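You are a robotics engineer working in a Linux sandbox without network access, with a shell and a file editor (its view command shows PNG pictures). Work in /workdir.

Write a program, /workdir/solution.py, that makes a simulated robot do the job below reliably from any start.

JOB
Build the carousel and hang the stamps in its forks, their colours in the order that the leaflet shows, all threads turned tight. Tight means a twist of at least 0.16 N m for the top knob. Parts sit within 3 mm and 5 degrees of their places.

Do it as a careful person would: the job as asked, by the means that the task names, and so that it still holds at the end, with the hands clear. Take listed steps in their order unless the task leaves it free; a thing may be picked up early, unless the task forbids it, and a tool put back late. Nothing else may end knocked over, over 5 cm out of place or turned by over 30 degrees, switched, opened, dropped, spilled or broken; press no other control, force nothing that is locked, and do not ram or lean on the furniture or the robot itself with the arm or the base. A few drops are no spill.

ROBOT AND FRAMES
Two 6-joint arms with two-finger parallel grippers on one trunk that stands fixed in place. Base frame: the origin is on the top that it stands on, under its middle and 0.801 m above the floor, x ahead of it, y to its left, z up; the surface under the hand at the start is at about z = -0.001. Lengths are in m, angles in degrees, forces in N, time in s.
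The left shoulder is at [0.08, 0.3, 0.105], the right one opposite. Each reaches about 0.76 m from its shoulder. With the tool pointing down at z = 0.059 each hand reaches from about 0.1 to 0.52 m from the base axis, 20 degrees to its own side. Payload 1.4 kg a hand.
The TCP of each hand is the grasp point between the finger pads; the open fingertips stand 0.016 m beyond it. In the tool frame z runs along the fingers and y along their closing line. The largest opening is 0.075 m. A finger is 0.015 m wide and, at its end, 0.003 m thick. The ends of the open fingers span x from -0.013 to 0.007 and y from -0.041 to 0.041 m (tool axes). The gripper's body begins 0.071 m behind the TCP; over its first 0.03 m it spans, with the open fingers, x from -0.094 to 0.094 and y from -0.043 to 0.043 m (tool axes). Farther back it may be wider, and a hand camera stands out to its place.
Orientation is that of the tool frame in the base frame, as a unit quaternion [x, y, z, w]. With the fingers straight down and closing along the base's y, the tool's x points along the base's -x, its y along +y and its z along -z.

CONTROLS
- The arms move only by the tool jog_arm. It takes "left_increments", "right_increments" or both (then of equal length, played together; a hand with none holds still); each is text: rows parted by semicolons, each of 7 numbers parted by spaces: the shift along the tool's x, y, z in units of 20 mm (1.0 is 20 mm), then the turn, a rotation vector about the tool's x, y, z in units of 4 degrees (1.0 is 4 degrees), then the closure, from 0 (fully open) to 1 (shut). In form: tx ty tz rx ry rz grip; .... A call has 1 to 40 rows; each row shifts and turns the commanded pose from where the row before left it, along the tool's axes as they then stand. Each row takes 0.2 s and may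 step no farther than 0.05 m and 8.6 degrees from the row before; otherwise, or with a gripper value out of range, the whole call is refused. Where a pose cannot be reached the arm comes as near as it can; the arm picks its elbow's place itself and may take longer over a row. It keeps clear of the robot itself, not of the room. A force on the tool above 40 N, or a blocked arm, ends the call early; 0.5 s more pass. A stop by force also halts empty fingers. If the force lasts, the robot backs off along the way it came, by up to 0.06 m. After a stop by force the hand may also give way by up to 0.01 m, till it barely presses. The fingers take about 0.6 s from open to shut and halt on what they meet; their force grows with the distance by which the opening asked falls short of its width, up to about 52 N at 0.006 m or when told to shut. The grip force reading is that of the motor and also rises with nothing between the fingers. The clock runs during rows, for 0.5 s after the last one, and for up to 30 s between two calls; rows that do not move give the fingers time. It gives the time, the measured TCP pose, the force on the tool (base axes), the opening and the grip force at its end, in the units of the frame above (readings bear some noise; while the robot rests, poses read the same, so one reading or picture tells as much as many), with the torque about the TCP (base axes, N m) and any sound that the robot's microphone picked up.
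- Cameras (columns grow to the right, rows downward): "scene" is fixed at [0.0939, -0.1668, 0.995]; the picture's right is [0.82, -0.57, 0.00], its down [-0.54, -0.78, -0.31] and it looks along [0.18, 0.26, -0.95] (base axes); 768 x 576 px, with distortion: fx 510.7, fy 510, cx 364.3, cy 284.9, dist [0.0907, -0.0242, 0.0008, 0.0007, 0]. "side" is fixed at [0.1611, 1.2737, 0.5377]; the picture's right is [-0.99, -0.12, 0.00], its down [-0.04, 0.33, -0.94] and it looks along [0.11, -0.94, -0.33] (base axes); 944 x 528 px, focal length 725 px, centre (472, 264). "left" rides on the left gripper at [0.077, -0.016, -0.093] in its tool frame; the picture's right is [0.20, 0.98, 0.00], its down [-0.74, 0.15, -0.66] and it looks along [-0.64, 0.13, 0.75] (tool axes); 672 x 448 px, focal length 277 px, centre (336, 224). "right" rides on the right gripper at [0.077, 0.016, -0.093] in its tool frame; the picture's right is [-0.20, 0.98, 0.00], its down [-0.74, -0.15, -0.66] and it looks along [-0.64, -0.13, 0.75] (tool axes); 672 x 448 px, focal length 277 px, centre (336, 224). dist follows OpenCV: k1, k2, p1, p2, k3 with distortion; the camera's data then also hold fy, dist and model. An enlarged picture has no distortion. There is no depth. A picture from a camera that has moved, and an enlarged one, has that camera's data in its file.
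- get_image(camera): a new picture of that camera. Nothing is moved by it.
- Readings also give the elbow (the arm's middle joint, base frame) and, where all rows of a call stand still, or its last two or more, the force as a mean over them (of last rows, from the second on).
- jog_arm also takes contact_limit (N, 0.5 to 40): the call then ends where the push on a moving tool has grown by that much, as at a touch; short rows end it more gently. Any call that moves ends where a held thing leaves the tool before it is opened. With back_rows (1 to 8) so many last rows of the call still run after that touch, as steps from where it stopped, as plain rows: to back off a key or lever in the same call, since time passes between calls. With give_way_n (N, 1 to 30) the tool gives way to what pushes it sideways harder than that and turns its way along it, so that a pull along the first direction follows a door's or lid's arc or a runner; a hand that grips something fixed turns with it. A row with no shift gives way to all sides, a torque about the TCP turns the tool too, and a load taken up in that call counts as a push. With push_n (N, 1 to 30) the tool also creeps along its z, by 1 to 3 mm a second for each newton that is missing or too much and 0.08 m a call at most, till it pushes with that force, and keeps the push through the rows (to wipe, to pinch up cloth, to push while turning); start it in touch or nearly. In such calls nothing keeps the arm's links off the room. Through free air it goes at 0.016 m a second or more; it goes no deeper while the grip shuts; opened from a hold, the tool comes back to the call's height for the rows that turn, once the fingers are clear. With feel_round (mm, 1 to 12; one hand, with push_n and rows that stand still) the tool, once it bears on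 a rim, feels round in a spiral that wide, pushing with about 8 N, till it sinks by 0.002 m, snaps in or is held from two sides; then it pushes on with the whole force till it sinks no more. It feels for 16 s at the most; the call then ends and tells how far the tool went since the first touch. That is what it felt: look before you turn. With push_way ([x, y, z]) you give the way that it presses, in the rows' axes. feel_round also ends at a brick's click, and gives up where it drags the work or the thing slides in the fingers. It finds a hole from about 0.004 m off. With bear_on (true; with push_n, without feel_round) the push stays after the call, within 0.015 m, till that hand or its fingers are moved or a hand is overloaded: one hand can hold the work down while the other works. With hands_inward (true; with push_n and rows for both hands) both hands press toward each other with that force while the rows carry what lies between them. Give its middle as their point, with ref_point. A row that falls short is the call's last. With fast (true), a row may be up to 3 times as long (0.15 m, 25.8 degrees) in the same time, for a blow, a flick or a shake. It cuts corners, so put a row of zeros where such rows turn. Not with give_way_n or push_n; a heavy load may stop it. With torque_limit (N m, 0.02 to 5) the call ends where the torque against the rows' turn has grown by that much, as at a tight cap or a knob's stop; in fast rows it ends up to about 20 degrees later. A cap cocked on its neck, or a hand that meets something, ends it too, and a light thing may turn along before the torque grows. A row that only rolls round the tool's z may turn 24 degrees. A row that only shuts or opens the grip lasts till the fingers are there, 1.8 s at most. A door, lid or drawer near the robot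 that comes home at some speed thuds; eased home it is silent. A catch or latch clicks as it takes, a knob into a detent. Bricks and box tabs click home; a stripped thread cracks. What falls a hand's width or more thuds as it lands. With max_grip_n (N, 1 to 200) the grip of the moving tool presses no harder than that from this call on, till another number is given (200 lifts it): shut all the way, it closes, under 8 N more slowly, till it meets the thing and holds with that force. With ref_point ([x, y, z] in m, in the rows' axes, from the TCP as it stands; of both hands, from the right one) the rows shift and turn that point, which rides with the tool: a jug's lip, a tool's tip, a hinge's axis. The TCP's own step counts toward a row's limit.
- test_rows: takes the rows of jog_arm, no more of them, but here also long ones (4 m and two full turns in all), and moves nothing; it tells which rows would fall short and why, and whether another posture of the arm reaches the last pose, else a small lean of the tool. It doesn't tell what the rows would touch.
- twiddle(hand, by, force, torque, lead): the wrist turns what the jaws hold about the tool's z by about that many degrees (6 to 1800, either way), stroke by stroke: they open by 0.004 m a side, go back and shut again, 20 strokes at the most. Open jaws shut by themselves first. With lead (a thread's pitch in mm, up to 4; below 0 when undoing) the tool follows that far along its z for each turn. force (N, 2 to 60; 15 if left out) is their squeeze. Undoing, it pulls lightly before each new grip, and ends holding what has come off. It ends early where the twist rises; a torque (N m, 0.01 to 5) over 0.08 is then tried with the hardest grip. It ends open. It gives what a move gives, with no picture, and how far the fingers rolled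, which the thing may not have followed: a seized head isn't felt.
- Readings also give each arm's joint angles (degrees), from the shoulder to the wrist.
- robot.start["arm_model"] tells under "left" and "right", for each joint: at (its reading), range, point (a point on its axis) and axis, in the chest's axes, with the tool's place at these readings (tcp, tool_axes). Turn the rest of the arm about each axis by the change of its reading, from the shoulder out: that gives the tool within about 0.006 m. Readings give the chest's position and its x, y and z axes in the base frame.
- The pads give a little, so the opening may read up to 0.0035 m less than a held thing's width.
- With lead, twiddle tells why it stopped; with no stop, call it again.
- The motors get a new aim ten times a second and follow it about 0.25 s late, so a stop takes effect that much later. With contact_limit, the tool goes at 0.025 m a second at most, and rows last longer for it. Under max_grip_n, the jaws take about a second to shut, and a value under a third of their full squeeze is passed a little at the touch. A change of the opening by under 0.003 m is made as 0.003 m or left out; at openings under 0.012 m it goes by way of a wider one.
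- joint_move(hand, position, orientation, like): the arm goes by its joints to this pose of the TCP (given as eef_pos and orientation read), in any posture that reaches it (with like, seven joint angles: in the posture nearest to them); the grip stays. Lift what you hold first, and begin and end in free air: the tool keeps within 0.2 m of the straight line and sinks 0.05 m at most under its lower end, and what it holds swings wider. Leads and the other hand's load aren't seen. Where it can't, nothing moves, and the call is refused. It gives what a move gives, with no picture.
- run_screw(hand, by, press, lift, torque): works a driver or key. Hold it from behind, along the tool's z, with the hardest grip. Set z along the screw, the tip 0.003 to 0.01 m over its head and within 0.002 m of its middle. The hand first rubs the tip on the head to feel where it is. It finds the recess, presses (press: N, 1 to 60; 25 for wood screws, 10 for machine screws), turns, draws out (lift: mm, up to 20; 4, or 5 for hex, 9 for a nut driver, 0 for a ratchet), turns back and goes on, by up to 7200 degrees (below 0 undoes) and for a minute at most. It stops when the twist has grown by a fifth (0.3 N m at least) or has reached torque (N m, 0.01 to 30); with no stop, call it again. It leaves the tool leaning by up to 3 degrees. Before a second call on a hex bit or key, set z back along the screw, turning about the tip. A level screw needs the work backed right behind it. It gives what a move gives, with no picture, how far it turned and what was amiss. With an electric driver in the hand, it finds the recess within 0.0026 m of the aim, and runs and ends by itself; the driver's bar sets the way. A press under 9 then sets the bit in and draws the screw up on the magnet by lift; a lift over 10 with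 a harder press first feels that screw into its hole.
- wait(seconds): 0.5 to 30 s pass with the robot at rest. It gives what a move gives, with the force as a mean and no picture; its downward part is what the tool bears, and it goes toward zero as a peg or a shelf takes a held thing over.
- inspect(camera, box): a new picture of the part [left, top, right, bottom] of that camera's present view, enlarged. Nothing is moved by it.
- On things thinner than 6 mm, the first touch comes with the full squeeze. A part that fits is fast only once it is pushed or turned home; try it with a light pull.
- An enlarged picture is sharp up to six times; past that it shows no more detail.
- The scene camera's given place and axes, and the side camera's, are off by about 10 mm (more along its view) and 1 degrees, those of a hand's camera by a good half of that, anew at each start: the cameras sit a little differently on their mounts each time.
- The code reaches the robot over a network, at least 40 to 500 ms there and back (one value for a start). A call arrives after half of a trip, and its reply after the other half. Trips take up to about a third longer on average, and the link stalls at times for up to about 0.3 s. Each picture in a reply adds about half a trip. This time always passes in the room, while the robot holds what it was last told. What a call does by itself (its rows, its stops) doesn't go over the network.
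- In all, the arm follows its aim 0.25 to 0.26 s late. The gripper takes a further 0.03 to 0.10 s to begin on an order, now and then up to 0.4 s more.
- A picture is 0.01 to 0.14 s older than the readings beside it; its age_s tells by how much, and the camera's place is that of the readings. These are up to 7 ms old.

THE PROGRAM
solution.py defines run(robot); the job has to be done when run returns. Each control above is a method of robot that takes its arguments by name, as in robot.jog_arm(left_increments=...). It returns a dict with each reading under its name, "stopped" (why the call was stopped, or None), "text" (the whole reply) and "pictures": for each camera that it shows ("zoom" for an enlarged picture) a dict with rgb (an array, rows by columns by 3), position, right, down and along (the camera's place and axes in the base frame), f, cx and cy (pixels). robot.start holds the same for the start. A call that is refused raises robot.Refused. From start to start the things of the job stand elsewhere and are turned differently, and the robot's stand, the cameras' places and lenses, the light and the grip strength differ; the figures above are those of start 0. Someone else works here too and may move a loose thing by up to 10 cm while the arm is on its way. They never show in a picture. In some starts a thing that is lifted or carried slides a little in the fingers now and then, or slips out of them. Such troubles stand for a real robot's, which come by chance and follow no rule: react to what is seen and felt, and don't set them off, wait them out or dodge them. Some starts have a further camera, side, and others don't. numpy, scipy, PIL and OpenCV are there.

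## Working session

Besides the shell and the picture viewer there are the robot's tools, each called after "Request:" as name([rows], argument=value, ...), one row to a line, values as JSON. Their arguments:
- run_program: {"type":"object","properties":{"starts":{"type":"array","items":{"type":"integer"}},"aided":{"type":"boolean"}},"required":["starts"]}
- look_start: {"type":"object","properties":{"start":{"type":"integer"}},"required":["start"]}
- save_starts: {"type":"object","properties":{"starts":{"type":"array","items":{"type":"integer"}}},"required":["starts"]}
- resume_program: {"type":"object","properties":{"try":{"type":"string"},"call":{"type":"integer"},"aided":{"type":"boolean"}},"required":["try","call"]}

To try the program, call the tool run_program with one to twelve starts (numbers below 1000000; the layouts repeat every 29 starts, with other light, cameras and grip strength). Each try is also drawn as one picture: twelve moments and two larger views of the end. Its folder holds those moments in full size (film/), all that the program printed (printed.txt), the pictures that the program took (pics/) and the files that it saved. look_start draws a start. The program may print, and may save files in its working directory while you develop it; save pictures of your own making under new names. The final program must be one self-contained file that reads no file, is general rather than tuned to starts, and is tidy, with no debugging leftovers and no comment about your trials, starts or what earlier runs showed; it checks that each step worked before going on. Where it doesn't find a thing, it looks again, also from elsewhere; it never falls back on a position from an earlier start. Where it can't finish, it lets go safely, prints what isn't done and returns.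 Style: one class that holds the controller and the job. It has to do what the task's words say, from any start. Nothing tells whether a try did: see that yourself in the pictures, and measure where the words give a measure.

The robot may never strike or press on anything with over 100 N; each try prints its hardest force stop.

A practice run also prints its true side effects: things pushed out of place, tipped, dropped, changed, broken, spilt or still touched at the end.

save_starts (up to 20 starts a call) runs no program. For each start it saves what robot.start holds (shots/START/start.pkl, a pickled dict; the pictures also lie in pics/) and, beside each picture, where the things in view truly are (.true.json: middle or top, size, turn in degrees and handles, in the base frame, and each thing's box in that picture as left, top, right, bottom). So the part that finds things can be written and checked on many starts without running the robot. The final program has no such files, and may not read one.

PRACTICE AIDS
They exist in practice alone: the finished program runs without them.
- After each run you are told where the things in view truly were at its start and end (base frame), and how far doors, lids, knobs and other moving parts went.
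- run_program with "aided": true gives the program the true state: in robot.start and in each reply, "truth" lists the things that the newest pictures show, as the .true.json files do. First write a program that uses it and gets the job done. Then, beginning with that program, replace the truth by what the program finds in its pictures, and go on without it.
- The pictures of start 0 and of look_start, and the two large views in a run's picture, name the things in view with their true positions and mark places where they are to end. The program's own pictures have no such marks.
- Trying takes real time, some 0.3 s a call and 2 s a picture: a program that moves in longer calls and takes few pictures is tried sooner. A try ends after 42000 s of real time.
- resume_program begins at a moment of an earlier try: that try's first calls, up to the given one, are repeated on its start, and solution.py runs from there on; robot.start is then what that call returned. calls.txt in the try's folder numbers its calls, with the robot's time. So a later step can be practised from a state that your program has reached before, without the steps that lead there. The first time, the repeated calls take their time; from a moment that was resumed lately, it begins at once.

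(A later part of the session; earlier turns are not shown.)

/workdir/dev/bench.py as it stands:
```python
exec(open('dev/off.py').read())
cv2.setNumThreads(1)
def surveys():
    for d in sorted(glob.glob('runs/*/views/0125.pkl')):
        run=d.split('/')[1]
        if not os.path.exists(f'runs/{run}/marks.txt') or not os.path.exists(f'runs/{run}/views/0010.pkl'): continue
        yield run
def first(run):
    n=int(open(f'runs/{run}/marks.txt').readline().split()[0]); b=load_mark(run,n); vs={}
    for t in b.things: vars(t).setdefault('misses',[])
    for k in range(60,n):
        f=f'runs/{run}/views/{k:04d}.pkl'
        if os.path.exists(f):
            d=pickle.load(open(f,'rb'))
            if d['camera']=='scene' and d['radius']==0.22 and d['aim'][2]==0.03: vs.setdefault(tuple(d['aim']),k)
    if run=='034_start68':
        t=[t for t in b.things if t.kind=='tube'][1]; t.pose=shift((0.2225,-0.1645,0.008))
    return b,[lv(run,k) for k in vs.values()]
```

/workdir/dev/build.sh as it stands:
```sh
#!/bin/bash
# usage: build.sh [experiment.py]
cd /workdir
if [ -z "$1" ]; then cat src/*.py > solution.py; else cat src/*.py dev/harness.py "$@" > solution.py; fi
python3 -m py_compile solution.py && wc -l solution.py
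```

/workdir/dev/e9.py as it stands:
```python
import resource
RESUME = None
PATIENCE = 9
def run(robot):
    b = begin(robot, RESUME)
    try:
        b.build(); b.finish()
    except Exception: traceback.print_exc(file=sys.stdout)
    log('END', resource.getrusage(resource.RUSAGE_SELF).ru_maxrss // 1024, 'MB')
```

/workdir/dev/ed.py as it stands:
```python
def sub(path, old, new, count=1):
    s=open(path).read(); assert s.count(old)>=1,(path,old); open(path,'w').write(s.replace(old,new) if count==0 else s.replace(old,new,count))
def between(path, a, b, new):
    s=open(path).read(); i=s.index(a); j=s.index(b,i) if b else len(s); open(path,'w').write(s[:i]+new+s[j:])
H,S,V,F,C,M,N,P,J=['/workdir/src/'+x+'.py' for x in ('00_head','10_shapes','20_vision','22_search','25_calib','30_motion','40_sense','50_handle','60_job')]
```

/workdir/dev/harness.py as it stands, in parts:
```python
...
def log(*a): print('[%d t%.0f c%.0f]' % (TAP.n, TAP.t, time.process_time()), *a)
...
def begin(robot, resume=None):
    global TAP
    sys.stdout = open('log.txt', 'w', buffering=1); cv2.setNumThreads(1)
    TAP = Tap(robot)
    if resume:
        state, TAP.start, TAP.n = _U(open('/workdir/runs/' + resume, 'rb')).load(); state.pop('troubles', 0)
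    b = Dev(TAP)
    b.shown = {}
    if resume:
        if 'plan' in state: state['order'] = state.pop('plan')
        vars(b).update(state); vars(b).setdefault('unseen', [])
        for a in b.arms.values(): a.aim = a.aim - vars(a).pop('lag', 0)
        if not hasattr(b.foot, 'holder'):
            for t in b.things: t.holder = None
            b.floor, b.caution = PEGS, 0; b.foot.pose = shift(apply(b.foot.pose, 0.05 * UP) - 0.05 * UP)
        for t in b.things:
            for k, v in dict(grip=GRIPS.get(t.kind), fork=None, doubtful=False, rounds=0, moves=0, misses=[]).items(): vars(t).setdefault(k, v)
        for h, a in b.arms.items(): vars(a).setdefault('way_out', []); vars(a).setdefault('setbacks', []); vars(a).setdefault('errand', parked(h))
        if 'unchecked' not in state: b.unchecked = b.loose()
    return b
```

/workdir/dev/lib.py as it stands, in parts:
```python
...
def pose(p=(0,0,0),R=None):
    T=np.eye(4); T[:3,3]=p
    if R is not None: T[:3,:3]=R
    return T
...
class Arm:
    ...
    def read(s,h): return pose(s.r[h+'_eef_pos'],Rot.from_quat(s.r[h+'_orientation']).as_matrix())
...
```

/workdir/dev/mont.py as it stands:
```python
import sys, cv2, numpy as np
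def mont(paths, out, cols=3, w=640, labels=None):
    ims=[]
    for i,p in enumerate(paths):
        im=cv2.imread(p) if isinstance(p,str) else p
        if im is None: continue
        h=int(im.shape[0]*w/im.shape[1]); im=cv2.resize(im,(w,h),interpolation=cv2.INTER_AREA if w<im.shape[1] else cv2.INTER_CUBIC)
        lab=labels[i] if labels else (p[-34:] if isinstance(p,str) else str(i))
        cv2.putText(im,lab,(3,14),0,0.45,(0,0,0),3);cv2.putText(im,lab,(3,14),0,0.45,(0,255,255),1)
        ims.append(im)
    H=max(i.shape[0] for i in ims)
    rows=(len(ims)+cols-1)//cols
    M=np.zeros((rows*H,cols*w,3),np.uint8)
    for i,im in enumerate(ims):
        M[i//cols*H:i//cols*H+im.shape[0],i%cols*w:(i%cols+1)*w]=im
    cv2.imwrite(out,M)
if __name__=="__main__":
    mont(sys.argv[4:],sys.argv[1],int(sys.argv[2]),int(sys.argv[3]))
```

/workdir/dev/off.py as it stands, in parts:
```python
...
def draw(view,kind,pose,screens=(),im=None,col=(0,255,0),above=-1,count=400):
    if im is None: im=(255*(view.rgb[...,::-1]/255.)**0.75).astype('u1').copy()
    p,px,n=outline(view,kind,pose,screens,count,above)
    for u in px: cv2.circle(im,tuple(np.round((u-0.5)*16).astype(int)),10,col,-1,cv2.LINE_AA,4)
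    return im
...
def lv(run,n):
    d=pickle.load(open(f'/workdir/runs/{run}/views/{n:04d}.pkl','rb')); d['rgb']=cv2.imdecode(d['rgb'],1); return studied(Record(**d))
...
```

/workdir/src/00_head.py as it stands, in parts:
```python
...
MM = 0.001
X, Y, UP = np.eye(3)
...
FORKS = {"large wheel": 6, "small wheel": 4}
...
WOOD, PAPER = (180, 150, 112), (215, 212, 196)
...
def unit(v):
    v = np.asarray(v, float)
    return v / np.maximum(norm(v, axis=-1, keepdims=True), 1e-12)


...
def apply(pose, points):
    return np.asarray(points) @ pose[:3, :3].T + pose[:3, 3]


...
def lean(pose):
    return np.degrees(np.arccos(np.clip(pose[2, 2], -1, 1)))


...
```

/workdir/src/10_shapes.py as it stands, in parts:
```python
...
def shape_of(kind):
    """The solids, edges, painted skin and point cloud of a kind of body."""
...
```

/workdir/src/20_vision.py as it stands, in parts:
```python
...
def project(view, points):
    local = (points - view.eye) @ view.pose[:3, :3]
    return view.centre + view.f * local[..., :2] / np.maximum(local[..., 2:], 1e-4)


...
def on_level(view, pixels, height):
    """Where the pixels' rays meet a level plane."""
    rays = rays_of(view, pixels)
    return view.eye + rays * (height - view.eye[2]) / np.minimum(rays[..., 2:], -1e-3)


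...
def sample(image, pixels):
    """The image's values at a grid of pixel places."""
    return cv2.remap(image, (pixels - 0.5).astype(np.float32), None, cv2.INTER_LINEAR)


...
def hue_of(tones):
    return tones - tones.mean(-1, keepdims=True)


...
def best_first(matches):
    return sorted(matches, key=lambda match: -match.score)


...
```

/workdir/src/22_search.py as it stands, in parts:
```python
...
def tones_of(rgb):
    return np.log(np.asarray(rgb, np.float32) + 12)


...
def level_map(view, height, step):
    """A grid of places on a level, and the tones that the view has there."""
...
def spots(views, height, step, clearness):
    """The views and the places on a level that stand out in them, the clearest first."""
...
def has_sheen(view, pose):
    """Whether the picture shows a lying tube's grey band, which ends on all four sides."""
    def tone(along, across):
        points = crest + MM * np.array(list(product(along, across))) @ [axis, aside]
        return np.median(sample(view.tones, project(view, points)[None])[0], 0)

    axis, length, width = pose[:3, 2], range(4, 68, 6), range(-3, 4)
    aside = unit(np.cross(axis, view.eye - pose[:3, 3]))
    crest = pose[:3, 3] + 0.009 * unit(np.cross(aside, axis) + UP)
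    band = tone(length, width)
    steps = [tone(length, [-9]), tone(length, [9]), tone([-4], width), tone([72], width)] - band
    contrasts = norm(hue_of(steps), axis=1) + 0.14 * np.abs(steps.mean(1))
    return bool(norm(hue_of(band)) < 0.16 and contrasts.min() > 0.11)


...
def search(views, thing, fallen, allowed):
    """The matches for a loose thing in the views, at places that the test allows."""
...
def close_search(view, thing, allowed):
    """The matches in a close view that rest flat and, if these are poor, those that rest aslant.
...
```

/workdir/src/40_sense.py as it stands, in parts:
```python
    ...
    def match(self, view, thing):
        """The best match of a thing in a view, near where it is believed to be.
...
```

View /tmp/m.jpg

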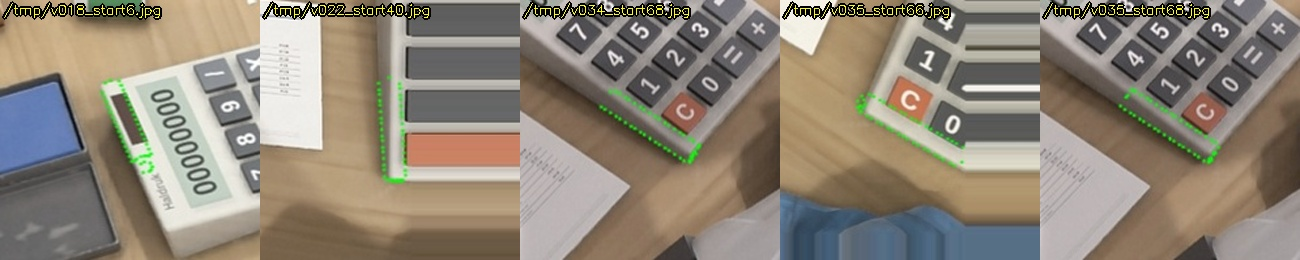

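```bash
cd /workdir && cat > /tmp/e.py <<'E'
exec(open('dev/ed.py').read())
sub(F,'''    return bool(norm(hue_of(band)) < 0.16 and contrasts.min() > 0.11)''','''    wooden = steps @ unit(hue_of(tones_of(WOOD))) > 0.08
    return bool(norm(hue_of(band)) < 0.16 and contrasts.min() > 0.11 and wooden.sum() > 2)''')
sub(F,'''"""Whether the picture shows a lying tube's grey band, which ends on all four sides."""''','''"""Whether the picture shows a lying tube's grey band, ending on all sides, on three in wood."""''')
E
python3 /tmp/e.py; cat > /tmp/a.py <<'E'
exec(open('dev/bench.py').read())
for f in sorted(glob.glob('runs/0[23]*/log.txt')):
    run=f.split('/')[1]
    for l in open(f):
        m=re.match(r'\[(\d+) .*find tube True \(array\((\[.*\])\), (\d+)',l)
        if m and 40<int(m[3])<140 and os.path.exists(f'runs/{run}/views/{int(m[1]):04d}.pkl'):
            v=lv(run,int(m[1])); th=Record(kind='tube',paint='steel')
            r=close_search(v,th,lambda p:norm((p-v.aim)[:2])<0.06)
            print(run,m[1],v.camera,np.round(eval(m[2])),[round(float(x[0].score),2) if x else None for x in r])
E
python3 /tmp/a.py
```

```text
022_start37 149 scene [ 150. -360.   14.] [0.6, 0.72]
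034_start58 228 scene [165. -60.  16.] [None, None]
034_start58 324 scene [175. -26.  17.] [0.81, None]
034_start58 414 scene [175. -25.  17.] [0.81, None]
034_start58 510 scene [169. -31.  16.] [0.79, None]
034_start63 547 scene [-14. -28.  14.] [None, None]
034_start63 782 scene [ 266. -553.   20.] [None, None]
034_start67 239 scene [148.  70.   9.] [0.79, None]
034_start67 307 scene [148.  70.   9.] [0.79, None]
034_start67 374 scene [148.  70.   9.] [0.79, None]
034_start67 434 scene [148.  70.   9.] [0.79, None]
034_start67 501 scene [148.  70.   9.] [0.78, None]
034_start67 818 scene [148.  70.   9.] [0.78, None]
034_start67 1203 scene [148.  70.   9.] [0.78, None]
034_start67 1275 scene [148.  70.   9.] [0.78, None]
034_start67 1620 scene [148.  70.   9.] [0.79, None]
034_start67 1682 scene [148.  70.   9.] [0.78, None]
034_start67 1715 scene [148.  70.   9.] [0.79, None]
034_start67 1747 scene [148.  70.   9.] [0.79, None]
034_start67 1779 scene [148.  70.   9.] [0.79, None]
034_start67 1812 scene [148.  70.   9.] [0.78, None]
034_start67 1845 scene [148.  70.   9.] [0.78, None]
034_start67 1877 scene [148.  70.   9.] [0.78, None]
034_start67 1907 scene [148.  70.   9.] [0.8, None]
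034_start67 1936 scene [148.  70.   9.] [0.79, None]
034_start67 1968 scene [148.  70.   9.] [0.79, None]
034_start67 2000 scene [148.  70.   9.] [0.79, None]
034_start68 148 scene [ 106. -589.   15.] [None, None]
034_start68 243 scene [ 106. -589.   15.] [None, None]
034_start68 325 scene [ 276. -595.   20.] [None, None]
034_start68 411 scene [ 275. -591.   24.] [None, None]
034_start68 488 scene [ 276. -597.   20.] [None, None]
034_start68 686 scene [ 276. -596.   21.] [None, None]
034_start68 947 scene [ 109. -535.   21.] [None, None]
034_start68 991 scene [ 105. -582.   16.] [None, None]
034_start68 1030 scene [ 105. -582.   16.] [None, None]
034_start68 1066 scene [ 187. -397.   14.] [None, None]
034_start68 1112 scene [ 224. -418.   17.] [0.18, 0.42]
034_start68 1146 scene [ 275. -598.   20.] [0.4, 0.45]
034_start68 1189 scene [ 225. -419.   12.] [None, None]
034_start68 1232 scene [ 181. -362.   17.] [None, None]
034_start68 1299 scene [ 229. -383.   13.] [None, None]
034_start68 1344 scene [ 272. -599.   19.] [None, None]
034_start68 1383 scene [ 107. -535.   17.] [None, None]
035_start66 153 scene [ 148. -359.   15.] [0.61, 0.62]
035_start66 449 scene [ 148. -385.   14.] [0.77, None]
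035_start66 1444 right [ 250. -362.   14.] [0.64, 0.71]
```

```bash
cd /workdir && cat > /tmp/a.py <<'E'
exec(open('dev/bench.py').read())
v=lv('034_start58',228); th=Record(kind='tube',paint='steel'); print(v.aim)
def hs(view,pose):
    def tone(along, across):
        points = crest + MM * np.array(list(product(along, across))) @ [axis, aside]
        return np.median(sample(view.tones, project(view, points)[None])[0], 0)
    axis, length, width = pose[:3, 2], range(4, 68, 6), range(-3, 4)
    aside = unit(np.cross(axis, view.eye - pose[:3, 3]))
    crest = pose[:3, 3] + 0.009 * unit(np.cross(aside, axis) + UP)
    band = tone(length, width)
    steps = np.array([tone(length, [-9]), tone(length, [9]), tone([-4], width), tone([72], width)]) - band
    return round(float(norm(hue_of(band))),2),norm(hue_of(steps), axis=1) + 0.14 * np.abs(steps.mean(1)),steps @ unit(hue_of(tones_of(WOOD)))
has_sheen=lambda *a:True
ms=best_first(search([v],th,True,lambda p:True))
for m in ms[:2]: print(m.score,apply(m.pose,0.034*UP),hs(v,m.pose))
cv2.imwrite('/tmp/m.jpg',cv2.resize(draw(v,'sheen',ms[0].pose) if ms else v.rgb[...,::-1],None,fx=.6,fy=.6))
E
python3 /tmp/a.py
```

```text
[0.56 0.55 0.01]
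```

View /tmp/m.jpg

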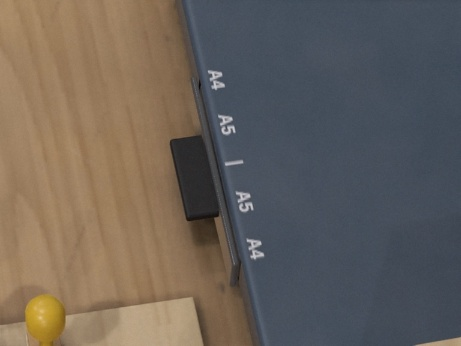

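```bash
cd /workdir && sed -i "s/vars(b).update(state); vars(b).setdefault('unseen', \[\])/vars(b).update(state); vars(b).setdefault('unseen', [])/" dev/harness.py && dev/build.sh dev/e9.py; df -h /workdir | tail -1; du -sh runs
```

```text
2543 solution.py
/dev/vda        252G   17G   65G  21% /
16G	runs
```

Request:
run_program(starts=[31,88,90,94,100])

```text
start 31: the simulator could not run this start; take another

start 88: the program ran to its end; ended at 1251 s after 1001 calls; force stops 0; side effects: none; picture: runs/036_start88/film.png
truly, at the start (base frame, m): carousel foot middle [0.384, 0.1, 0.095], turned 168.0 degrees; spacer tube middle [0.169, -0.141, 0.026], turned 38.0 degrees; large wheel middle [0.339, -0.07, 0.009], turned -100.0 degrees; office stamp middle [0.382, 0.331, 0.034], turned -100.0 degrees; office stamp middle [0.454, 0.364, 0.034], turned -34.0 degrees; office stamp middle [0.408, 0.472, 0.034], turned -100.0 degrees; office stamp middle [0.329, 0.468, 0.034], turned -173.0 degrees; office stamp middle [0.315, 0.343, 0.034], turned -100.0 degrees; office stamp middle [0.369, 0.26, 0.034], turned -100.0 degrees; spacer tube middle [0.261, -0.187, 0.034], turned -132.0 degrees; small wheel middle [0.34, -0.23, 0.009], turned -100.0 degrees; office stamp middle [0.478, 0.433, 0.034], turned -170.0 degrees; office stamp middle [0.344, 0.413, 0.034], turned 87.0 degrees; office stamp middle [0.436, 0.215, 0.034], turned 153.0 degrees; office stamp middle [0.425, 0.418, 0.034], turned -118.0 degrees; top knob middle [0.245, 0.138, 0.008], turned -160.0 degrees
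truly, at the end (base frame, m): carousel foot middle [0.389, 0.105, 0.095], turned 134.0 degrees; spacer tube middle [0.389, 0.105, 0.048], turned 69.0 degrees; large wheel middle [0.388, 0.105, 0.091], turned 83.0 degrees; office stamp middle [0.455, 0.133, 0.071], turned 113.0 degrees; office stamp middle [0.397, 0.175, 0.071], turned 173.0 degrees; office stamp middle [0.331, 0.147, 0.071], turned -127.0 degrees; office stamp middle [0.323, 0.076, 0.071], turned 113.0 degrees; office stamp middle [0.379, 0.034, 0.071], turned -7.0 degrees; office stamp middle [0.445, 0.061, 0.071], turned 53.0 degrees; spacer tube middle [0.389, 0.105, 0.134], turned -138.0 degrees; small wheel middle [0.388, 0.105, 0.177], turned 70.0 degrees; office stamp middle [0.374, 0.065, 0.157], turned -21.0 degrees; office stamp middle [0.428, 0.09, 0.157], turned -109.0 degrees; office stamp middle [0.401, 0.144, 0.157], turned 159.0 degrees; office stamp middle [0.35, 0.118, 0.157], turned -110.0 degrees; top knob middle [0.389, 0.105, 0.203], turned 173.0 degrees

start 90: the program ran to its end; ended at 1519 s after 1362 calls; force stops 0; side effects: none; picture: runs/036_start90/film.png
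truly, at the start (base frame, m): carousel foot middle [0.325, 0.157, 0.101], turned 77.0 degrees; spacer tube middle [0.22, -0.147, 0.032], turned -100.0 degrees; large wheel middle [0.35, -0.036, 0.015], turned -85.0 degrees; office stamp middle [0.234, 0.358, 0.04], turned 167.0 degrees; office stamp middle [0.346, 0.439, 0.04], turned -85.0 degrees; office stamp middle [0.275, 0.483, 0.04], turned -53.0 degrees; office stamp middle [0.204, 0.499, 0.04], turned -85.0 degrees; office stamp middle [0.343, 0.369, 0.04], turned 137.0 degrees; office stamp middle [0.291, 0.29, 0.04], turned -85.0 degrees; spacer tube middle [0.245, -0.206, 0.04], turned -151.0 degrees; small wheel middle [0.385, -0.21, 0.015], turned -155.0 degrees; office stamp middle [0.339, 0.511, 0.04], turned -85.0 degrees; office stamp middle [0.21, 0.427, 0.04], turned -85.0 degrees; office stamp middle [0.223, 0.284, 0.04], turned -85.0 degrees; office stamp middle [0.278, 0.433, 0.04], turned -85.0 degrees; top knob middle [0.182, 0.15, 0.015], turned -113.0 degrees
truly, at the end (base frame, m): carousel foot middle [0.33, 0.16, 0.101], turned 25.0 degrees; spacer tube middle [0.331, 0.16, 0.054], turned -75.0 degrees; large wheel middle [0.33, 0.16, 0.097], turned 67.0 degrees; office stamp middle [0.26, 0.151, 0.077], turned 97.0 degrees; office stamp middle [0.302, 0.094, 0.077], turned -23.0 degrees; office stamp middle [0.373, 0.103, 0.077], turned 37.0 degrees; office stamp middle [0.401, 0.168, 0.077], turned 97.0 degrees; office stamp middle [0.358, 0.225, 0.077], turned -23.0 degrees; office stamp middle [0.287, 0.216, 0.077], turned -144.0 degrees; spacer tube middle [0.331, 0.16, 0.14], turned -138.0 degrees; small wheel middle [0.33, 0.16, 0.183], turned 19.0 degrees; office stamp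 middle [0.369, 0.172, 0.163], turned 106.0 degrees; office stamp middle [0.317, 0.198, 0.163], turned -161.0 degrees; office stamp middle [0.291, 0.146, 0.163], turned -71.0 degrees; office stamp middle [0.343, 0.12, 0.163], turned 15.0 degrees; top knob middle [0.33, 0.16, 0.209], turned 180.0 degrees

start 94: the program ran to its end; ended at 1640 s after 1353 calls; force stops 0; side effects: none; picture: runs/036_start94/film.png
truly, at the start (base frame, m): carousel foot middle [0.278, 0.178, 0.098], turned -7.0 degrees; spacer tube middle [0.113, 0.065, 0.029], turned 104.0 degrees; large wheel middle [0.31, -0.031, 0.012], turned -8.0 degrees; office stamp middle [0.305, 0.362, 0.037], turned 98.0 degrees; office stamp middle [0.324, 0.434, 0.037], turned -96.0 degrees; office stamp middle [0.281, 0.517, 0.037], turned -94.0 degrees; office stamp middle [0.233, 0.531, 0.037], turned -94.0 degrees; office stamp middle [0.221, 0.387, 0.037], turned 110.0 degrees; office stamp middle [0.168, 0.558, 0.029], turned 62.0 degrees; spacer tube middle [0.158, -0.199, 0.037], turned -95.0 degrees; small wheel middle [0.286, -0.208, 0.012], turned -97.0 degrees; office stamp middle [0.349, 0.512, 0.037], turned -94.0 degrees; office stamp middle [0.208, 0.449, 0.037], turned -94.0 degrees; office stamp middle [0.406, 0.295, 0.006], turned -89.0 degrees; office stamp middle [0.276, 0.445, 0.037], turned -94.0 degrees; top knob middle [0.13, 0.189, 0.011], turned 174.0 degrees
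truly, at the end (base frame, m): carousel foot middle [0.279, 0.18, 0.098], turned -11.0 degrees; spacer tube middle [0.279, 0.18, 0.051], turned 58.0 degrees; large wheel middle [0.279, 0.18, 0.094], turned 176.0 degrees; office stamp middle [0.35, 0.175, 0.074], turned -94.0 degrees; office stamp middle [0.318, 0.24, 0.074], turned 147.0 degrees; office stamp middle [0.248, 0.243, 0.074], turned -153.0 degrees; office stamp middle [0.209, 0.185, 0.074], turned -94.0 degrees; office stamp middle [0.24, 0.121, 0.074], turned 146.0 degrees; office stamp middle [0.311, 0.116, 0.074], turned 27.0 degrees; spacer tube middle [0.279, 0.18, 0.137], turned -38.0 degrees; small wheel middle [0.279, 0.18, 0.18], turned 164.0 degrees; office stamp middle [0.29, 0.22, 0.16], turned 163.0 degrees; office stamp middle [0.24, 0.192, 0.16], turned -106.0 degrees; office stamp middle [0.267, 0.141, 0.16], turned -17.0 degrees; office stamp middle [0.318, 0.169, 0.16], turned 73.0 degrees; top knob middle [0.279, 0.18, 0.206], turned 137.0 degrees

start 100: the program ran to its end; ended at 766 s after 1051 calls; force stops 0; side effects: none; picture: runs/036_start100/film.png
truly, at the start (base frame, m): carousel foot middle [0.306, 0.223, 0.094], turned -85.0 degrees; spacer tube middle [0.171, 0.083, 0.025], turned 139.0 degrees; large wheel middle [0.338, 0.038, 0.008], turned -80.0 degrees; office stamp middle [0.263, 0.431, 0.033], turned -52.0 degrees; office stamp middle [0.295, 0.514, 0.033], turned -80.0 degrees; office stamp middle [0.215, 0.573, 0.033], turned -80.0 degrees; office stamp middle [0.165, 0.542, 0.033], turned 1.0 degrees; office stamp middle [0.174, 0.419, 0.033], turned -80.0 degrees; office stamp middle [0.346, 0.344, 0.033], turned -128.0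 degrees; spacer tube middle [0.248, -0.14, 0.033], turned -66.0 degrees; small wheel middle [0.395, -0.112, 0.008], turned -80.0 degrees; office stamp middle [0.282, 0.585, 0.033], turned -80.0 degrees; office stamp middle [0.161, 0.49, 0.033], turned -80.0 degrees; office stamp middle [0.216, 0.349, 0.033], turned -87.0 degrees; office stamp middle [0.244, 0.498, 0.033], turned -154.0 degrees; top knob middle [0.184, 0.013, 0.007], turned 166.0 degrees
truly, at the end (base frame, m): carousel foot middle [0.306, 0.223, 0.094], turned -85.0 degrees; spacer tube middle [0.171, 0.083, 0.025], turned 139.0 degrees; large wheel middle [0.307, 0.224, 0.09], turned 12.0 degrees; office stamp middle [0.263, 0.431, 0.033], turned -52.0 degrees; office stamp middle [0.295, 0.514, 0.033], turned -80.0 degrees; office stamp middle [0.215, 0.573, 0.033], turned -80.0 degrees; office stamp middle [0.165, 0.542, 0.033], turned 1.0 degrees; office stamp middle [0.174, 0.419, 0.033], turned -80.0 degrees; office stamp middle [0.346, 0.344, 0.033], turned -128.0 degrees; spacer tube middle [0.306, 0.223, 0.047], turned -9.0 degrees; small wheel middle [0.404, -0.119, 0.008], turned -79.0 degrees; office stamp middle [0.282, 0.585, 0.033], turned -80.0 degrees; office stamp middle [0.161, 0.49, 0.033], turned -80.0 degrees; office stamp middle [0.216, 0.349, 0.033], turned -87.0 degrees; office stamp middle [0.244, 0.498, 0.033], turned -154.0 degrees; top knob middle [0.184, 0.013, 0.007], turned 166.0 degrees
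```

```bash
cd /workdir && dev/S 036
```

```text
== runs/036_start100
  tub:l5 lar:r24 
  <277> Looking again: the large wheel is not where it was.
   lar:r26 
  <361> Looking again: the large wheel is not where it was.
   unfound(large wheel) unfound(large wheel) unfound(large wheel) unfound(large wheel) unfound(large wheel) unfound(large wheel) unfound(large wheel) unfound(large wheel) unfound(large wheel) unfound(large wheel) 
  <455> Looking again: a large wheel is nowhere to be seen.
   lar:r27 
  <578> Looking again: the large wheel is not where it was.
   unfound(large wheel) unfound(large wheel) unfound(large wheel) unfound(large wheel) unfound(large wheel) unfound(large wheel) unfound(large wheel) unfound(large wheel) unfound(large wheel) unfound(large wheel) 
  <672> Looking again: a large wheel is nowhere to be seen.
   lar:l25 
  <805> Looking again: the hand met something on its way to the large wheel.
   lar:r28 
  <889> Looking again: the large wheel is not where it was.
   unfound(large wheel) unfound(large wheel) unfound(large wheel) unfound(large wheel) unfound(large wheel) lar:l5 
  <1046> Not done: 6 x large stamp not fitted; 1 x tube not fitted; 1 x small wheel not fitted; 1 x knob not fitted; 4 x small stamp not fitted; the knob is no
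   END n1051 t766 c148 455 MB
== runs/036_start88
  tub:l4 lar:l4 blu:l2 bla:l2 red:l6 ~90blu:l9 gre:l3 yel:l3 ~90yel:l9 ora:l3 tub:l1 sma:l3 kno:l1 pur:l2 whi:l7 ~90whi:l13 pin:l6 ~90pin:l13 tea:l6 
  <988> The carousel is built and filled.
   END n1001 t1251 c138 420 MB
== runs/036_start90
  tub:l4 
  <230> Looking again: the tube did not go over the rod.
   lar:l4 ora:l2 yel:l2 gre:l7 ~90ora:l9 red:l3 bla:l4 ~90bla:l10 blu:l3 tub:l1 sma:l4 
  <695> Looking again: the hand met something on its way to the small wheel.
   sma:l8 
  <750> Looking again: the hand met something on its way to the small wheel.
   sma:r9 PUT@818 sma:l1 kno:l2 pin:l2 whi:l7 ~60pin:l9 tea:l4 ~90tea:l14 pur:l6 
  <1351> The carousel is built and filled.
   END n1362 t1519 c172 460 MB
== runs/036_start94
  tea:l22 PUT@248 tea:r15 PUT@291 tub:r4 lar:l4 red:l2 bla:l4 ora:l6 ~-90red:l11 yel:l4 ~-90yel:l9 gre:l3 blu:l6 tub:l1 sma:l2 kno:r7 whi:l3 pin:l4 ~-60whi:l11 ~-60whi:l14 pur:l3 tea:r4 (shows red stamp None [0.66]) (shows orange stamp None [0.74]) 
  <1342> The carousel is built and filled.
   END n1353 t1640 c160 415 MB
```

```bash
cd /workdir; grep "large wheel" runs/036_start100/log.txt | grep -v False | cut -c1-170; echo; grep "small wheel" runs/036_start90/log.txt | cut -c1-170 | head -20; dev/FT 036_start90 left 688 697 | cut -c1-100;  dev/FT 036_start90 left 746 751 | cut -c1-100; ls runs/036_start90/ov | awk -F_ '$1>680 && $1<820' | tr '\n' ' '; ls runs/036_start100/ov | grep large | tr '\n' ' '
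```

```text
[145 t130 c28] find large wheel True (array([337.82,  41.59,  17.08]), 180)
[273 t259 c42] PICK large wheel right cost 24.4 grip 14/16 pick 70/35 place 70/35 [337.  39.  18.] [ 220. -240.   26.] 0
[277 t274 c43]  see large wheel [0.27] [0. 0. 0. 0. 0. 0.]
Looking again: the large wheel is not where it was.
[304 t284 c50] find large wheel True (array([337.83,  41.59,  17.08]), 180)
[357 t297 c56] PICK large wheel right cost 25.8 grip 14/16 pick 10/28 place -10/28 [335.  41.  18.] [ 260. -240.   26.] 0
[361 t319 c57]  see large wheel [0.3] [0. 0. 0. 0. 0. 0.]
Looking again: the large wheel is not where it was.
Looking again: a large wheel is nowhere to be seen.
[521 t406 c75] find large wheel True (array([337.83,  41.59,  17.08]), 180)
[574 t420 c83] PICK large wheel right cost 26.8 grip 14/16 pick 70/28 place -10/28 [337.  39.  18.] [ 260. -240.   26.] 0
[578 t442 c83]  see large wheel [0.27] [0. 0. 0. 0. 0. 0.]
Looking again: the large wheel is not where it was.
Looking again: a large wheel is nowhere to be seen.
[740 t531 c103] find large wheel True (array([337.83,  41.59,  17.08]), 180)
[799 t546 c111] PICK large wheel left cost 25.0 grip 14/16 pick -50/35 place -70/35 [336.  44.  18.] [ 220. -240.   26.] 0
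[803 t570 c112]  see large wheel [0.7] [-0.5  1.6 -7.8 -1.1  0.7  0.1]
[805 t573 c112]  see large wheel [0.71] [ 1.2  1.  -0.9  0.   0.   0.4]
Looking again: the hand met something on its way to the large wheel.
[835 t591 c120] find large wheel True (array([343.6 ,  34.22,  17.08]), 180)
[885 t605 c128] PICK large wheel right cost 27.5 grip 14/16 pick 70/14 place 60/14 [343.  34.  19.] [ 240. -240.   26.] 0
[889 t627 c129]  see large wheel [0.27] [0. 0. 0. 0. 0. 0.]
Looking again: the large wheel is not where it was.
[957 t674 c140] find large wheel True (array([348.38,  33.94,  18.93]), 1)
[997 t677 c142] PICK large wheel left cost 5.2 grip 14/16 pick -100/43 place -6/42 [349.  38.  30.] [307. 230. 125.] 0
[1001 t690 c143]  see large wheel [0.75] [-3.1  3.4  3.8 -0.5 -0.   0.2]
[1003 t693 c143]  see large wheel [0.79] [ 0.6  1.4  0.8  0.2  0.  -0. ]
[1008 t699 c144]  see large wheel [0.8] [-0.3 -2.4  0.4 -0.1  0.  -0.1]

[146 t128 c26] find small wheel True (array([ 371.44, -211.29,   16.84]), 0)
[260 t229 c41] find small wheel True (array([ 371.56, -211.36,   16.37]), 0)
[686 t699 c89] PICK small wheel left cost 4.4 grip 14/16 pick -40/42 place -49/42 [ 369. -209.   28.] [312. 157. 176.] 0
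[692 t714 c90]  see small wheel [0.77] [-1.2 -1.1  1.4 -0.8  0.1 -0.2]
[695 t717 c90]  see small wheel [0.74] [ 1.4  0.9  0.8  0.2 -0.1  0.4]
Looking again: the hand met something on its way to the small wheel.
[723 t741 c95] find small wheel True (array([ 383.29, -219.73,   16.68]), 0)
[743 t748 c96] PICK small wheel left cost 7.6 grip 14/16 pick -40/42 place -51/42 [ 380. -217.   28.] [313. 157. 178.] 0
[748 t766 c98]  see small wheel [0.8] [ 0.8  0.4  1.4 -0.7  0.   0.1]
[750 t769 c99]  see small wheel [0.72] [ 0.4 -0.5  0.2 -0.  -0.1  0. ]
Looking again: the hand met something on its way to the small wheel.
[778 t794 c104] find small wheel True (array([ 394.7 , -230.97,   16.99]), 0)
[805 t801 c107] PICK small wheel right cost 9.2 grip 14/16 pick -0/35 place 33/35 [ 391. -231.   29.] [ 320. -120.    8.] 0
[809 t815 c108]  see small wheel [0.77] [ 1.6 -0.2  0.5  0.  -0.1  0.2]
[811 t817 c108]  see small wheel [0.77] [ 0.3 -0.2 -0.7 -0.2  0.2 -0.2]
[818 t830 c109]  see small wheel [0.75] [  5.4   2.6   0.1   0.4  -5.5 -19. ]
[818 t830 c109] PUT DOWN small wheel [ 320. -120.    8.] 0
[821 t833 c110]  see small wheel [0.77] [ 0.4  0.3 -0.  -0.1 -0.1 -0.1]
[830 t843 c110]  see small wheel [0.79] [-0.1  0.1  1.1 -0.1  0.1  0.1]
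[831 t845 c110] PICK small wheel left cost 0.9 grip 14/16 pick -80/35 place -15/35 [ 321. -117.   28.] [313. 157. 177.] 0
689 t708.0 [0.2638, 0.1671, 0.1863] F[2.0, -0.4, 1.8] T[-0.02, -0.04, -0.03] w0.0269 [48.0, -47.4, 0
691 t713.7 [0.3656, -0.209, 0.1236] F[-5.0, 11.3, -4.0] T[-0.07, -0.01, 0.02] w0.0399 [62.0, 46.5, 0
693 t716.5 [0.3583, -0.2055, 0.0601] F[-2.4, 3.7, 1.1] T[0.02, 0.0, -0.03] w0.0399 [62.5, 45.3, 0.0,
694 t717.3 [0.3593, -0.2057, 0.0591] F[0.5, -2.1, 1.1] T[0.13, 0.03, 0.01] w0.0399 [62.3, 45.4, 0.0,
696 t719.4 [0.3749, -0.2182, 0.049] F[-4.6, 7.9, 5.0] T[0.15, 0.01, 0.01] w0.0399 [61.6, 49.8, 0.0, 
697 t720.3 [0.3748, -0.218, 0.0485] F[-3.0, 2.3, 9.2] T[0.24, -0.05, 0.12] w0.0399 [61.6, 49.8, 0.0,
746 t762.6 [0.4951, 0.0963, 0.2429] F[-1.7, 0.7, -2.1] T[0.01, -0.01, -0.04] w0.0399 [28.3, 25.8, 0.
747 t765.9 [0.3727, -0.2138, 0.1175] F[-6.2, 10.7, -3.5] T[0.06, 0.01, 0.04] w0.0399 [61.4, 51.5, 0.
749 t768.6 [0.3733, -0.2134, 0.0566] F[0.2, -1.1, 1.0] T[0.03, 0.02, 0.03] w0.0399 [61.3, 49.5, 0.0,
751 t770.5 [0.3868, -0.2264, 0.0493] F[-0.7, -0.7, 8.4] T[0.28, 0.0, 0.11] w0.0399 [60.8, 53.9, 0.0,
0685_left_tube.jpg 0692_left_small_wheel.jpg 0695_left_small_wheel.jpg 0706_scene_carousel.jpg 0748_left_small_wheel.jpg 0750_left_small_wheel.jpg 0761_scene_carousel.jpg 0809_right_small_wheel.jpg 0811_right_small_wheel.jpg 0818_right_small_wheel.jpg 0277_right_large_wheel.jpg 0361_right_large_wheel.jpg 0578_right_large_wheel.jpg 0803_left_large_wheel.jpg 0805_left_large_wheel.jpg 0889_right_large_wheel.jpg 1001_left_large_wheel.jpg 1003_left_large_wheel.jpg 1008_left_large_wheel.jpg 1014_left_large_wheel.jpg 1015_right_large_wheel.jpg 1020_left_large_wheel.jpg 1021_right_large_wheel.jpg 1027_left_large_wheel.jpg 1028_right_large_wheel.jpg 1046_left_large_wheel.jpg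 
```

```bash
cd /workdir && cat > /tmp/a.py <<'E'
exec(open('/workdir/dev/bench.py').read())
def t(run,n,kind):
    th=Record(kind=kind,paint='bottle green'); v=lv(run,n)
    for r in close_search(v,th,lambda p:norm((p-v.aim)[:2])<0.05): print(run,n,[(round(float(m.score),2),round(lean(m.pose)),round(m.pose[2,3]*1000)) for m in r])
    cv2.imwrite(f'/tmp/v{n}.jpg',v.rgb[...,::-1])
t('036_start100',145,'large wheel')
t('036_start90',146,'small wheel')
t('036_start90',723,'small wheel')
E
python3 /tmp/a.py; python3 dev/mont.py /tmp/m.jpg 3 533 /tmp/v145.jpg runs/036_start100/ov/0805* /tmp/v146.jpg runs/036_start90/ov/0{695,750,811}*
```

```text
036_start100 145 [(0.81, 180, 26), (0.81, 180, 26), (0.79, 0, 10), (0.79, 0, 10)]
036_start100 145 []
036_start90 146 [(0.84, 0, 8), (0.68, 180, 19), (0.2, 180, 22), (0.18, 0, 4)]
036_start90 146 []
036_start90 723 [(0.83, 0, 8), (0.67, 180, 18), (0.26, 0, 5), (0.23, 180, 22)]
036_start90 723 []
```

View /tmp/m.jpg

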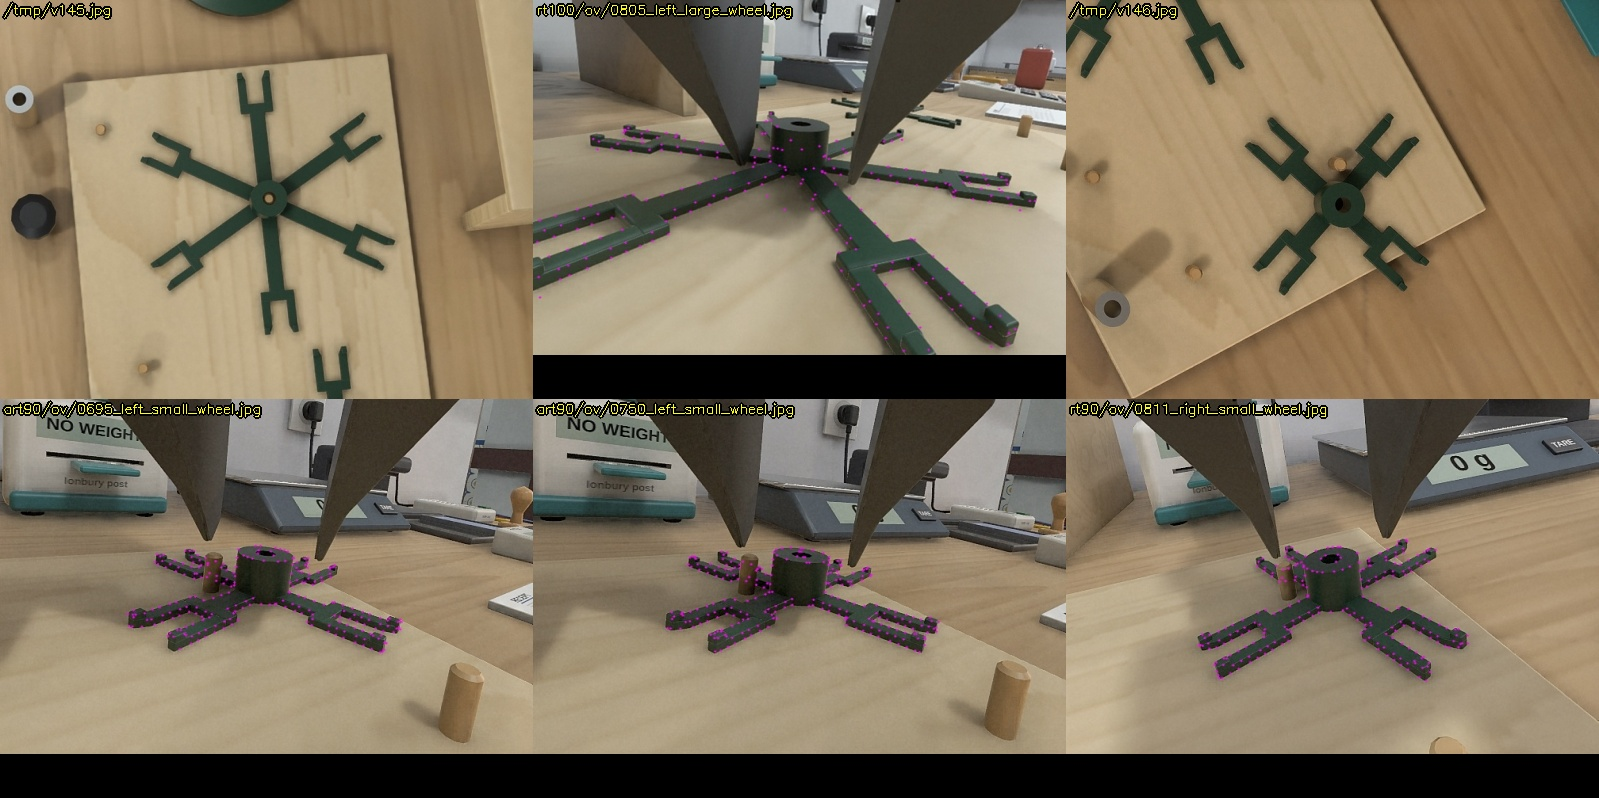

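```bash
cd /workdir && grep " find .* True" runs/036_start100/log.txt | head -17 | cut -c16-90 | tr '\n' ';'; cat > /tmp/a.py <<'E'
exec(open('/workdir/dev/bench.py').read())
print()
for run in surveys():
    out=[]
    for kind in FORKS:
        n=[int(re.match(r'\[(\d+)',l)[1]) for l in open(f'runs/{run}/log.txt') if f'find {kind} True' in l][0]
        th=Record(kind=kind,paint='bottle green'); v=lv(run,n)
        for d in (0.006,0.02):
            RESTING=[0.006,0.006,d,0.7,0.7,6]
            r=close_search(v,th,lambda p:norm((p-v.aim)[:2])<0.05)[0]
            a=[m for m in r if lean(m.pose)<40][0]; b=([m for m in r if lean(m.pose)>40]+[Record(score=0)])[0]
            out.append('%.2f/%.2f z%3.0f'%(a.score,b.score,a.pose[2,3]*1000))
    print(run[4:],' | '.join(out))
E
python3 /tmp/a.py
```

```text
d foot True (array([304.27, 226.13, 103.93]), 0);find red stamp True (array([262.12, 441.02,  42.17]), 1);find orange stamp True (array([293.92, 524.22,  41.86]), 1);find yellow stamp True (array([213.18, 583.74,  40.56]), 1);find green stamp True (array([162.38, 552.78,  40.24]), 1);find blue stamp True (array([171.93, 429.21,  41.93]), 1);find black stamp True (array([346.45, 352.9 ,  42.01]), 1);find white stamp True (array([280.6 , 595.17,  41.36]), 1);find purple stamp True (array([158.61, 500.57,  40.99]), 1);find teal stamp True (array([214.93, 358.23,  41.76]), 1);find pink stamp True (array([242.67, 507.64,  42.22]), 1);find large wheel True (array([337.82,  41.59,  17.08]), 180);find small wheel True (array([ 396.14, -108.09,   17.09]), 180);find tube True (array([ 248.23, -137.63,   42.22]), 1);find tube True (array([169.88,  88.32,  42.2 ]), 1);find knob True (array([183.52,  17.37,  21.72]), 0);find red stamp True (array([262.12, 441.01,  42.16]), 1);
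start11 0.83/0.73 z  5 | 0.82/0.77 z  6 | 0.74/0.55 z  4 | 0.74/0.58 z  5
start6 0.80/0.63 z  4 | 0.80/0.67 z  4 | 0.85/0.69 z  3 | 0.85/0.72 z  4
start34 0.85/0.75 z  6 | 0.85/0.77 z  7 | 0.81/0.62 z  5 | 0.81/0.66 z  6
start38 0.77/0.66 z  5 | 0.77/0.68 z  6 | 0.81/0.65 z  5 | 0.81/0.65 z  5
start39 0.89/0.80 z  7 | 0.89/0.84 z  8 | 0.81/0.63 z  6 | 0.81/0.66 z  8
start35 0.82/0.67 z  5 | 0.82/0.71 z  5 | 0.77/0.61 z  5 | 0.77/0.62 z  5
start36 0.86/0.76 z  5 | 0.86/0.79 z  5 | 0.85/0.69 z  5 | 0.85/0.73 z  6
start37 0.86/0.76 z  7 | 0.86/0.78 z  8 | 0.68/0.53 z  5 | 0.68/0.54 z  6
start40 0.90/0.78 z  6 | 0.90/0.82 z  6 | 0.78/0.59 z  4 | 0.77/0.60 z  4
start62 0.74/0.61 z  4 | 0.75/0.63 z  3 | 0.68/0.50 z  3 | 0.69/0.50 z  1
start29 0.79/0.64 z  5 | 0.79/0.67 z  6 | 0.77/0.60 z  4 | 0.76/0.61 z  4
start30 0.79/0.70 z  6 | 0.79/0.75 z  6 | 0.70/0.51 z  4 | 0.70/0.51 z  4
start32 0.86/0.76 z  7 | 0.87/0.79 z  8 | 0.77/0.60 z  6 | 0.77/0.62 z  7
start42 0.91/0.80 z  8 | 0.91/0.80 z 10 | 0.87/0.79 z  8 | 0.88/0.79 z 10
start43 0.83/0.70 z  6 | 0.83/0.73 z  7 | 0.80/0.64 z  6 | 0.80/0.65 z  7
start58 0.91/0.83 z  8 | 0.91/0.85 z  8 | 0.87/0.73 z  7 | 0.87/0.75 z  8
start59 0.89/0.82 z  7 | 0.89/0.84 z  8 | 0.82/0.67 z  6 | 0.82/0.69 z  7
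start63 0.94/0.86 z  8 | 0.95/0.87 z  9 | 0.84/0.72 z  9 | 0.84/0.74 z 11
start67 0.89/0.74 z  5 | 0.89/0.78 z  5 | 0.83/0.66 z  5 | 0.83/0.70 z  6
start68 0.79/0.62 z  4 | 0.78/0.64 z  5 | 0.69/0.52 z  3 | 0.69/0.53 z  3
start64 0.89/0.79 z  5 | 0.89/0.81 z  6 | 0.77/0.61 z  5 | 0.77/0.61 z  5
start66 0.82/0.72 z  6 | 0.82/0.72 z  8 | 0.76/0.60 z  5 | 0.76/0.62 z  6
start68 0.79/0.61 z  4 | 0.79/0.63 z  4 | 0.69/0.52 z  3 | 0.69/0.52 z  3
start70 0.80/0.68 z  4 | 0.80/0.69 z  4 | 0.71/0.52 z  4 | 0.71/0.52 z  5
start92 0.88/0.75 z  4 | 0.88/0.79 z  4 | 0.81/0.65 z  4 | 0.81/0.69 z  3
start100 0.79/0.81 z 10 | 0.92/0.82 z 25 | 0.74/0.76 z 14 | 0.87/0.78 z 27
start88 0.92/0.82 z  7 | 0.92/0.86 z  7 | 0.88/0.73 z  6 | 0.87/0.76 z  6
start90 0.91/0.81 z  8 | 0.92/0.84 z 10 | 0.84/0.68 z  8 | 0.85/0.70 z  9
start94 0.88/0.77 z  5 | 0.88/0.80 z  6 | 0.83/0.65 z  5 | 0.83/0.68 z  7
```

```bash
cd /workdir && cat > /tmp/p.py <<'E'
exec(open('/workdir/dev/bench.py').read())
def pegmap(tones):
    warm=tones@np.float32((1,-0.5,-0.5)); radii=np.hypot(*np.mgrid[-9:10,-9:10])
    warm=cv2.GaussianBlur(warm,(0,0),1.6)
    back=cv2.medianBlur(np.uint8(np.clip(warm*400,0,255)),21)/400
    return np.float32((warm-back)/0.04)
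ims=[]
for run in list(surveys())[::4]:
    b,views=first(run)
    tree=cKDTree(np.vstack([on_level(views[0],project(views[0],apply(t.pose,shape_of(t.kind).cloud)),0.022) for t in b.things]))
    row=[]
    for v,p in spots(views,0.022,MM,pegmap):
        if tree.query(p)[0]>0.004 and 0.1<p[0]<0.5 and 0.06<(b.foot.pose[1,3]-p[1])<0.45 and len(row)<12:
            pl,tn=level_map(v,0.022,MM); i=np.unravel_index(norm(pl-p,axis=2).argmin(),pl.shape[:2]); lev=pegmap(tn)[i]
            im=cv2.resize(cv2.getRectSubPix(v.rgb[...,::-1].copy(),(50,50),tuple(project(v,p))),(110,110)); cv2.putText(im,'%.1f'%lev,(2,12),0,0.45,(0,0,255)); row.append(im)
    ims.append(np.hstack(row+[np.zeros((110,110,3),'u1')]*(12-len(row))))
cv2.imwrite('/tmp/m.jpg',np.vstack(ims))
E
python3 /tmp/p.py
```

```text
(no output)
```

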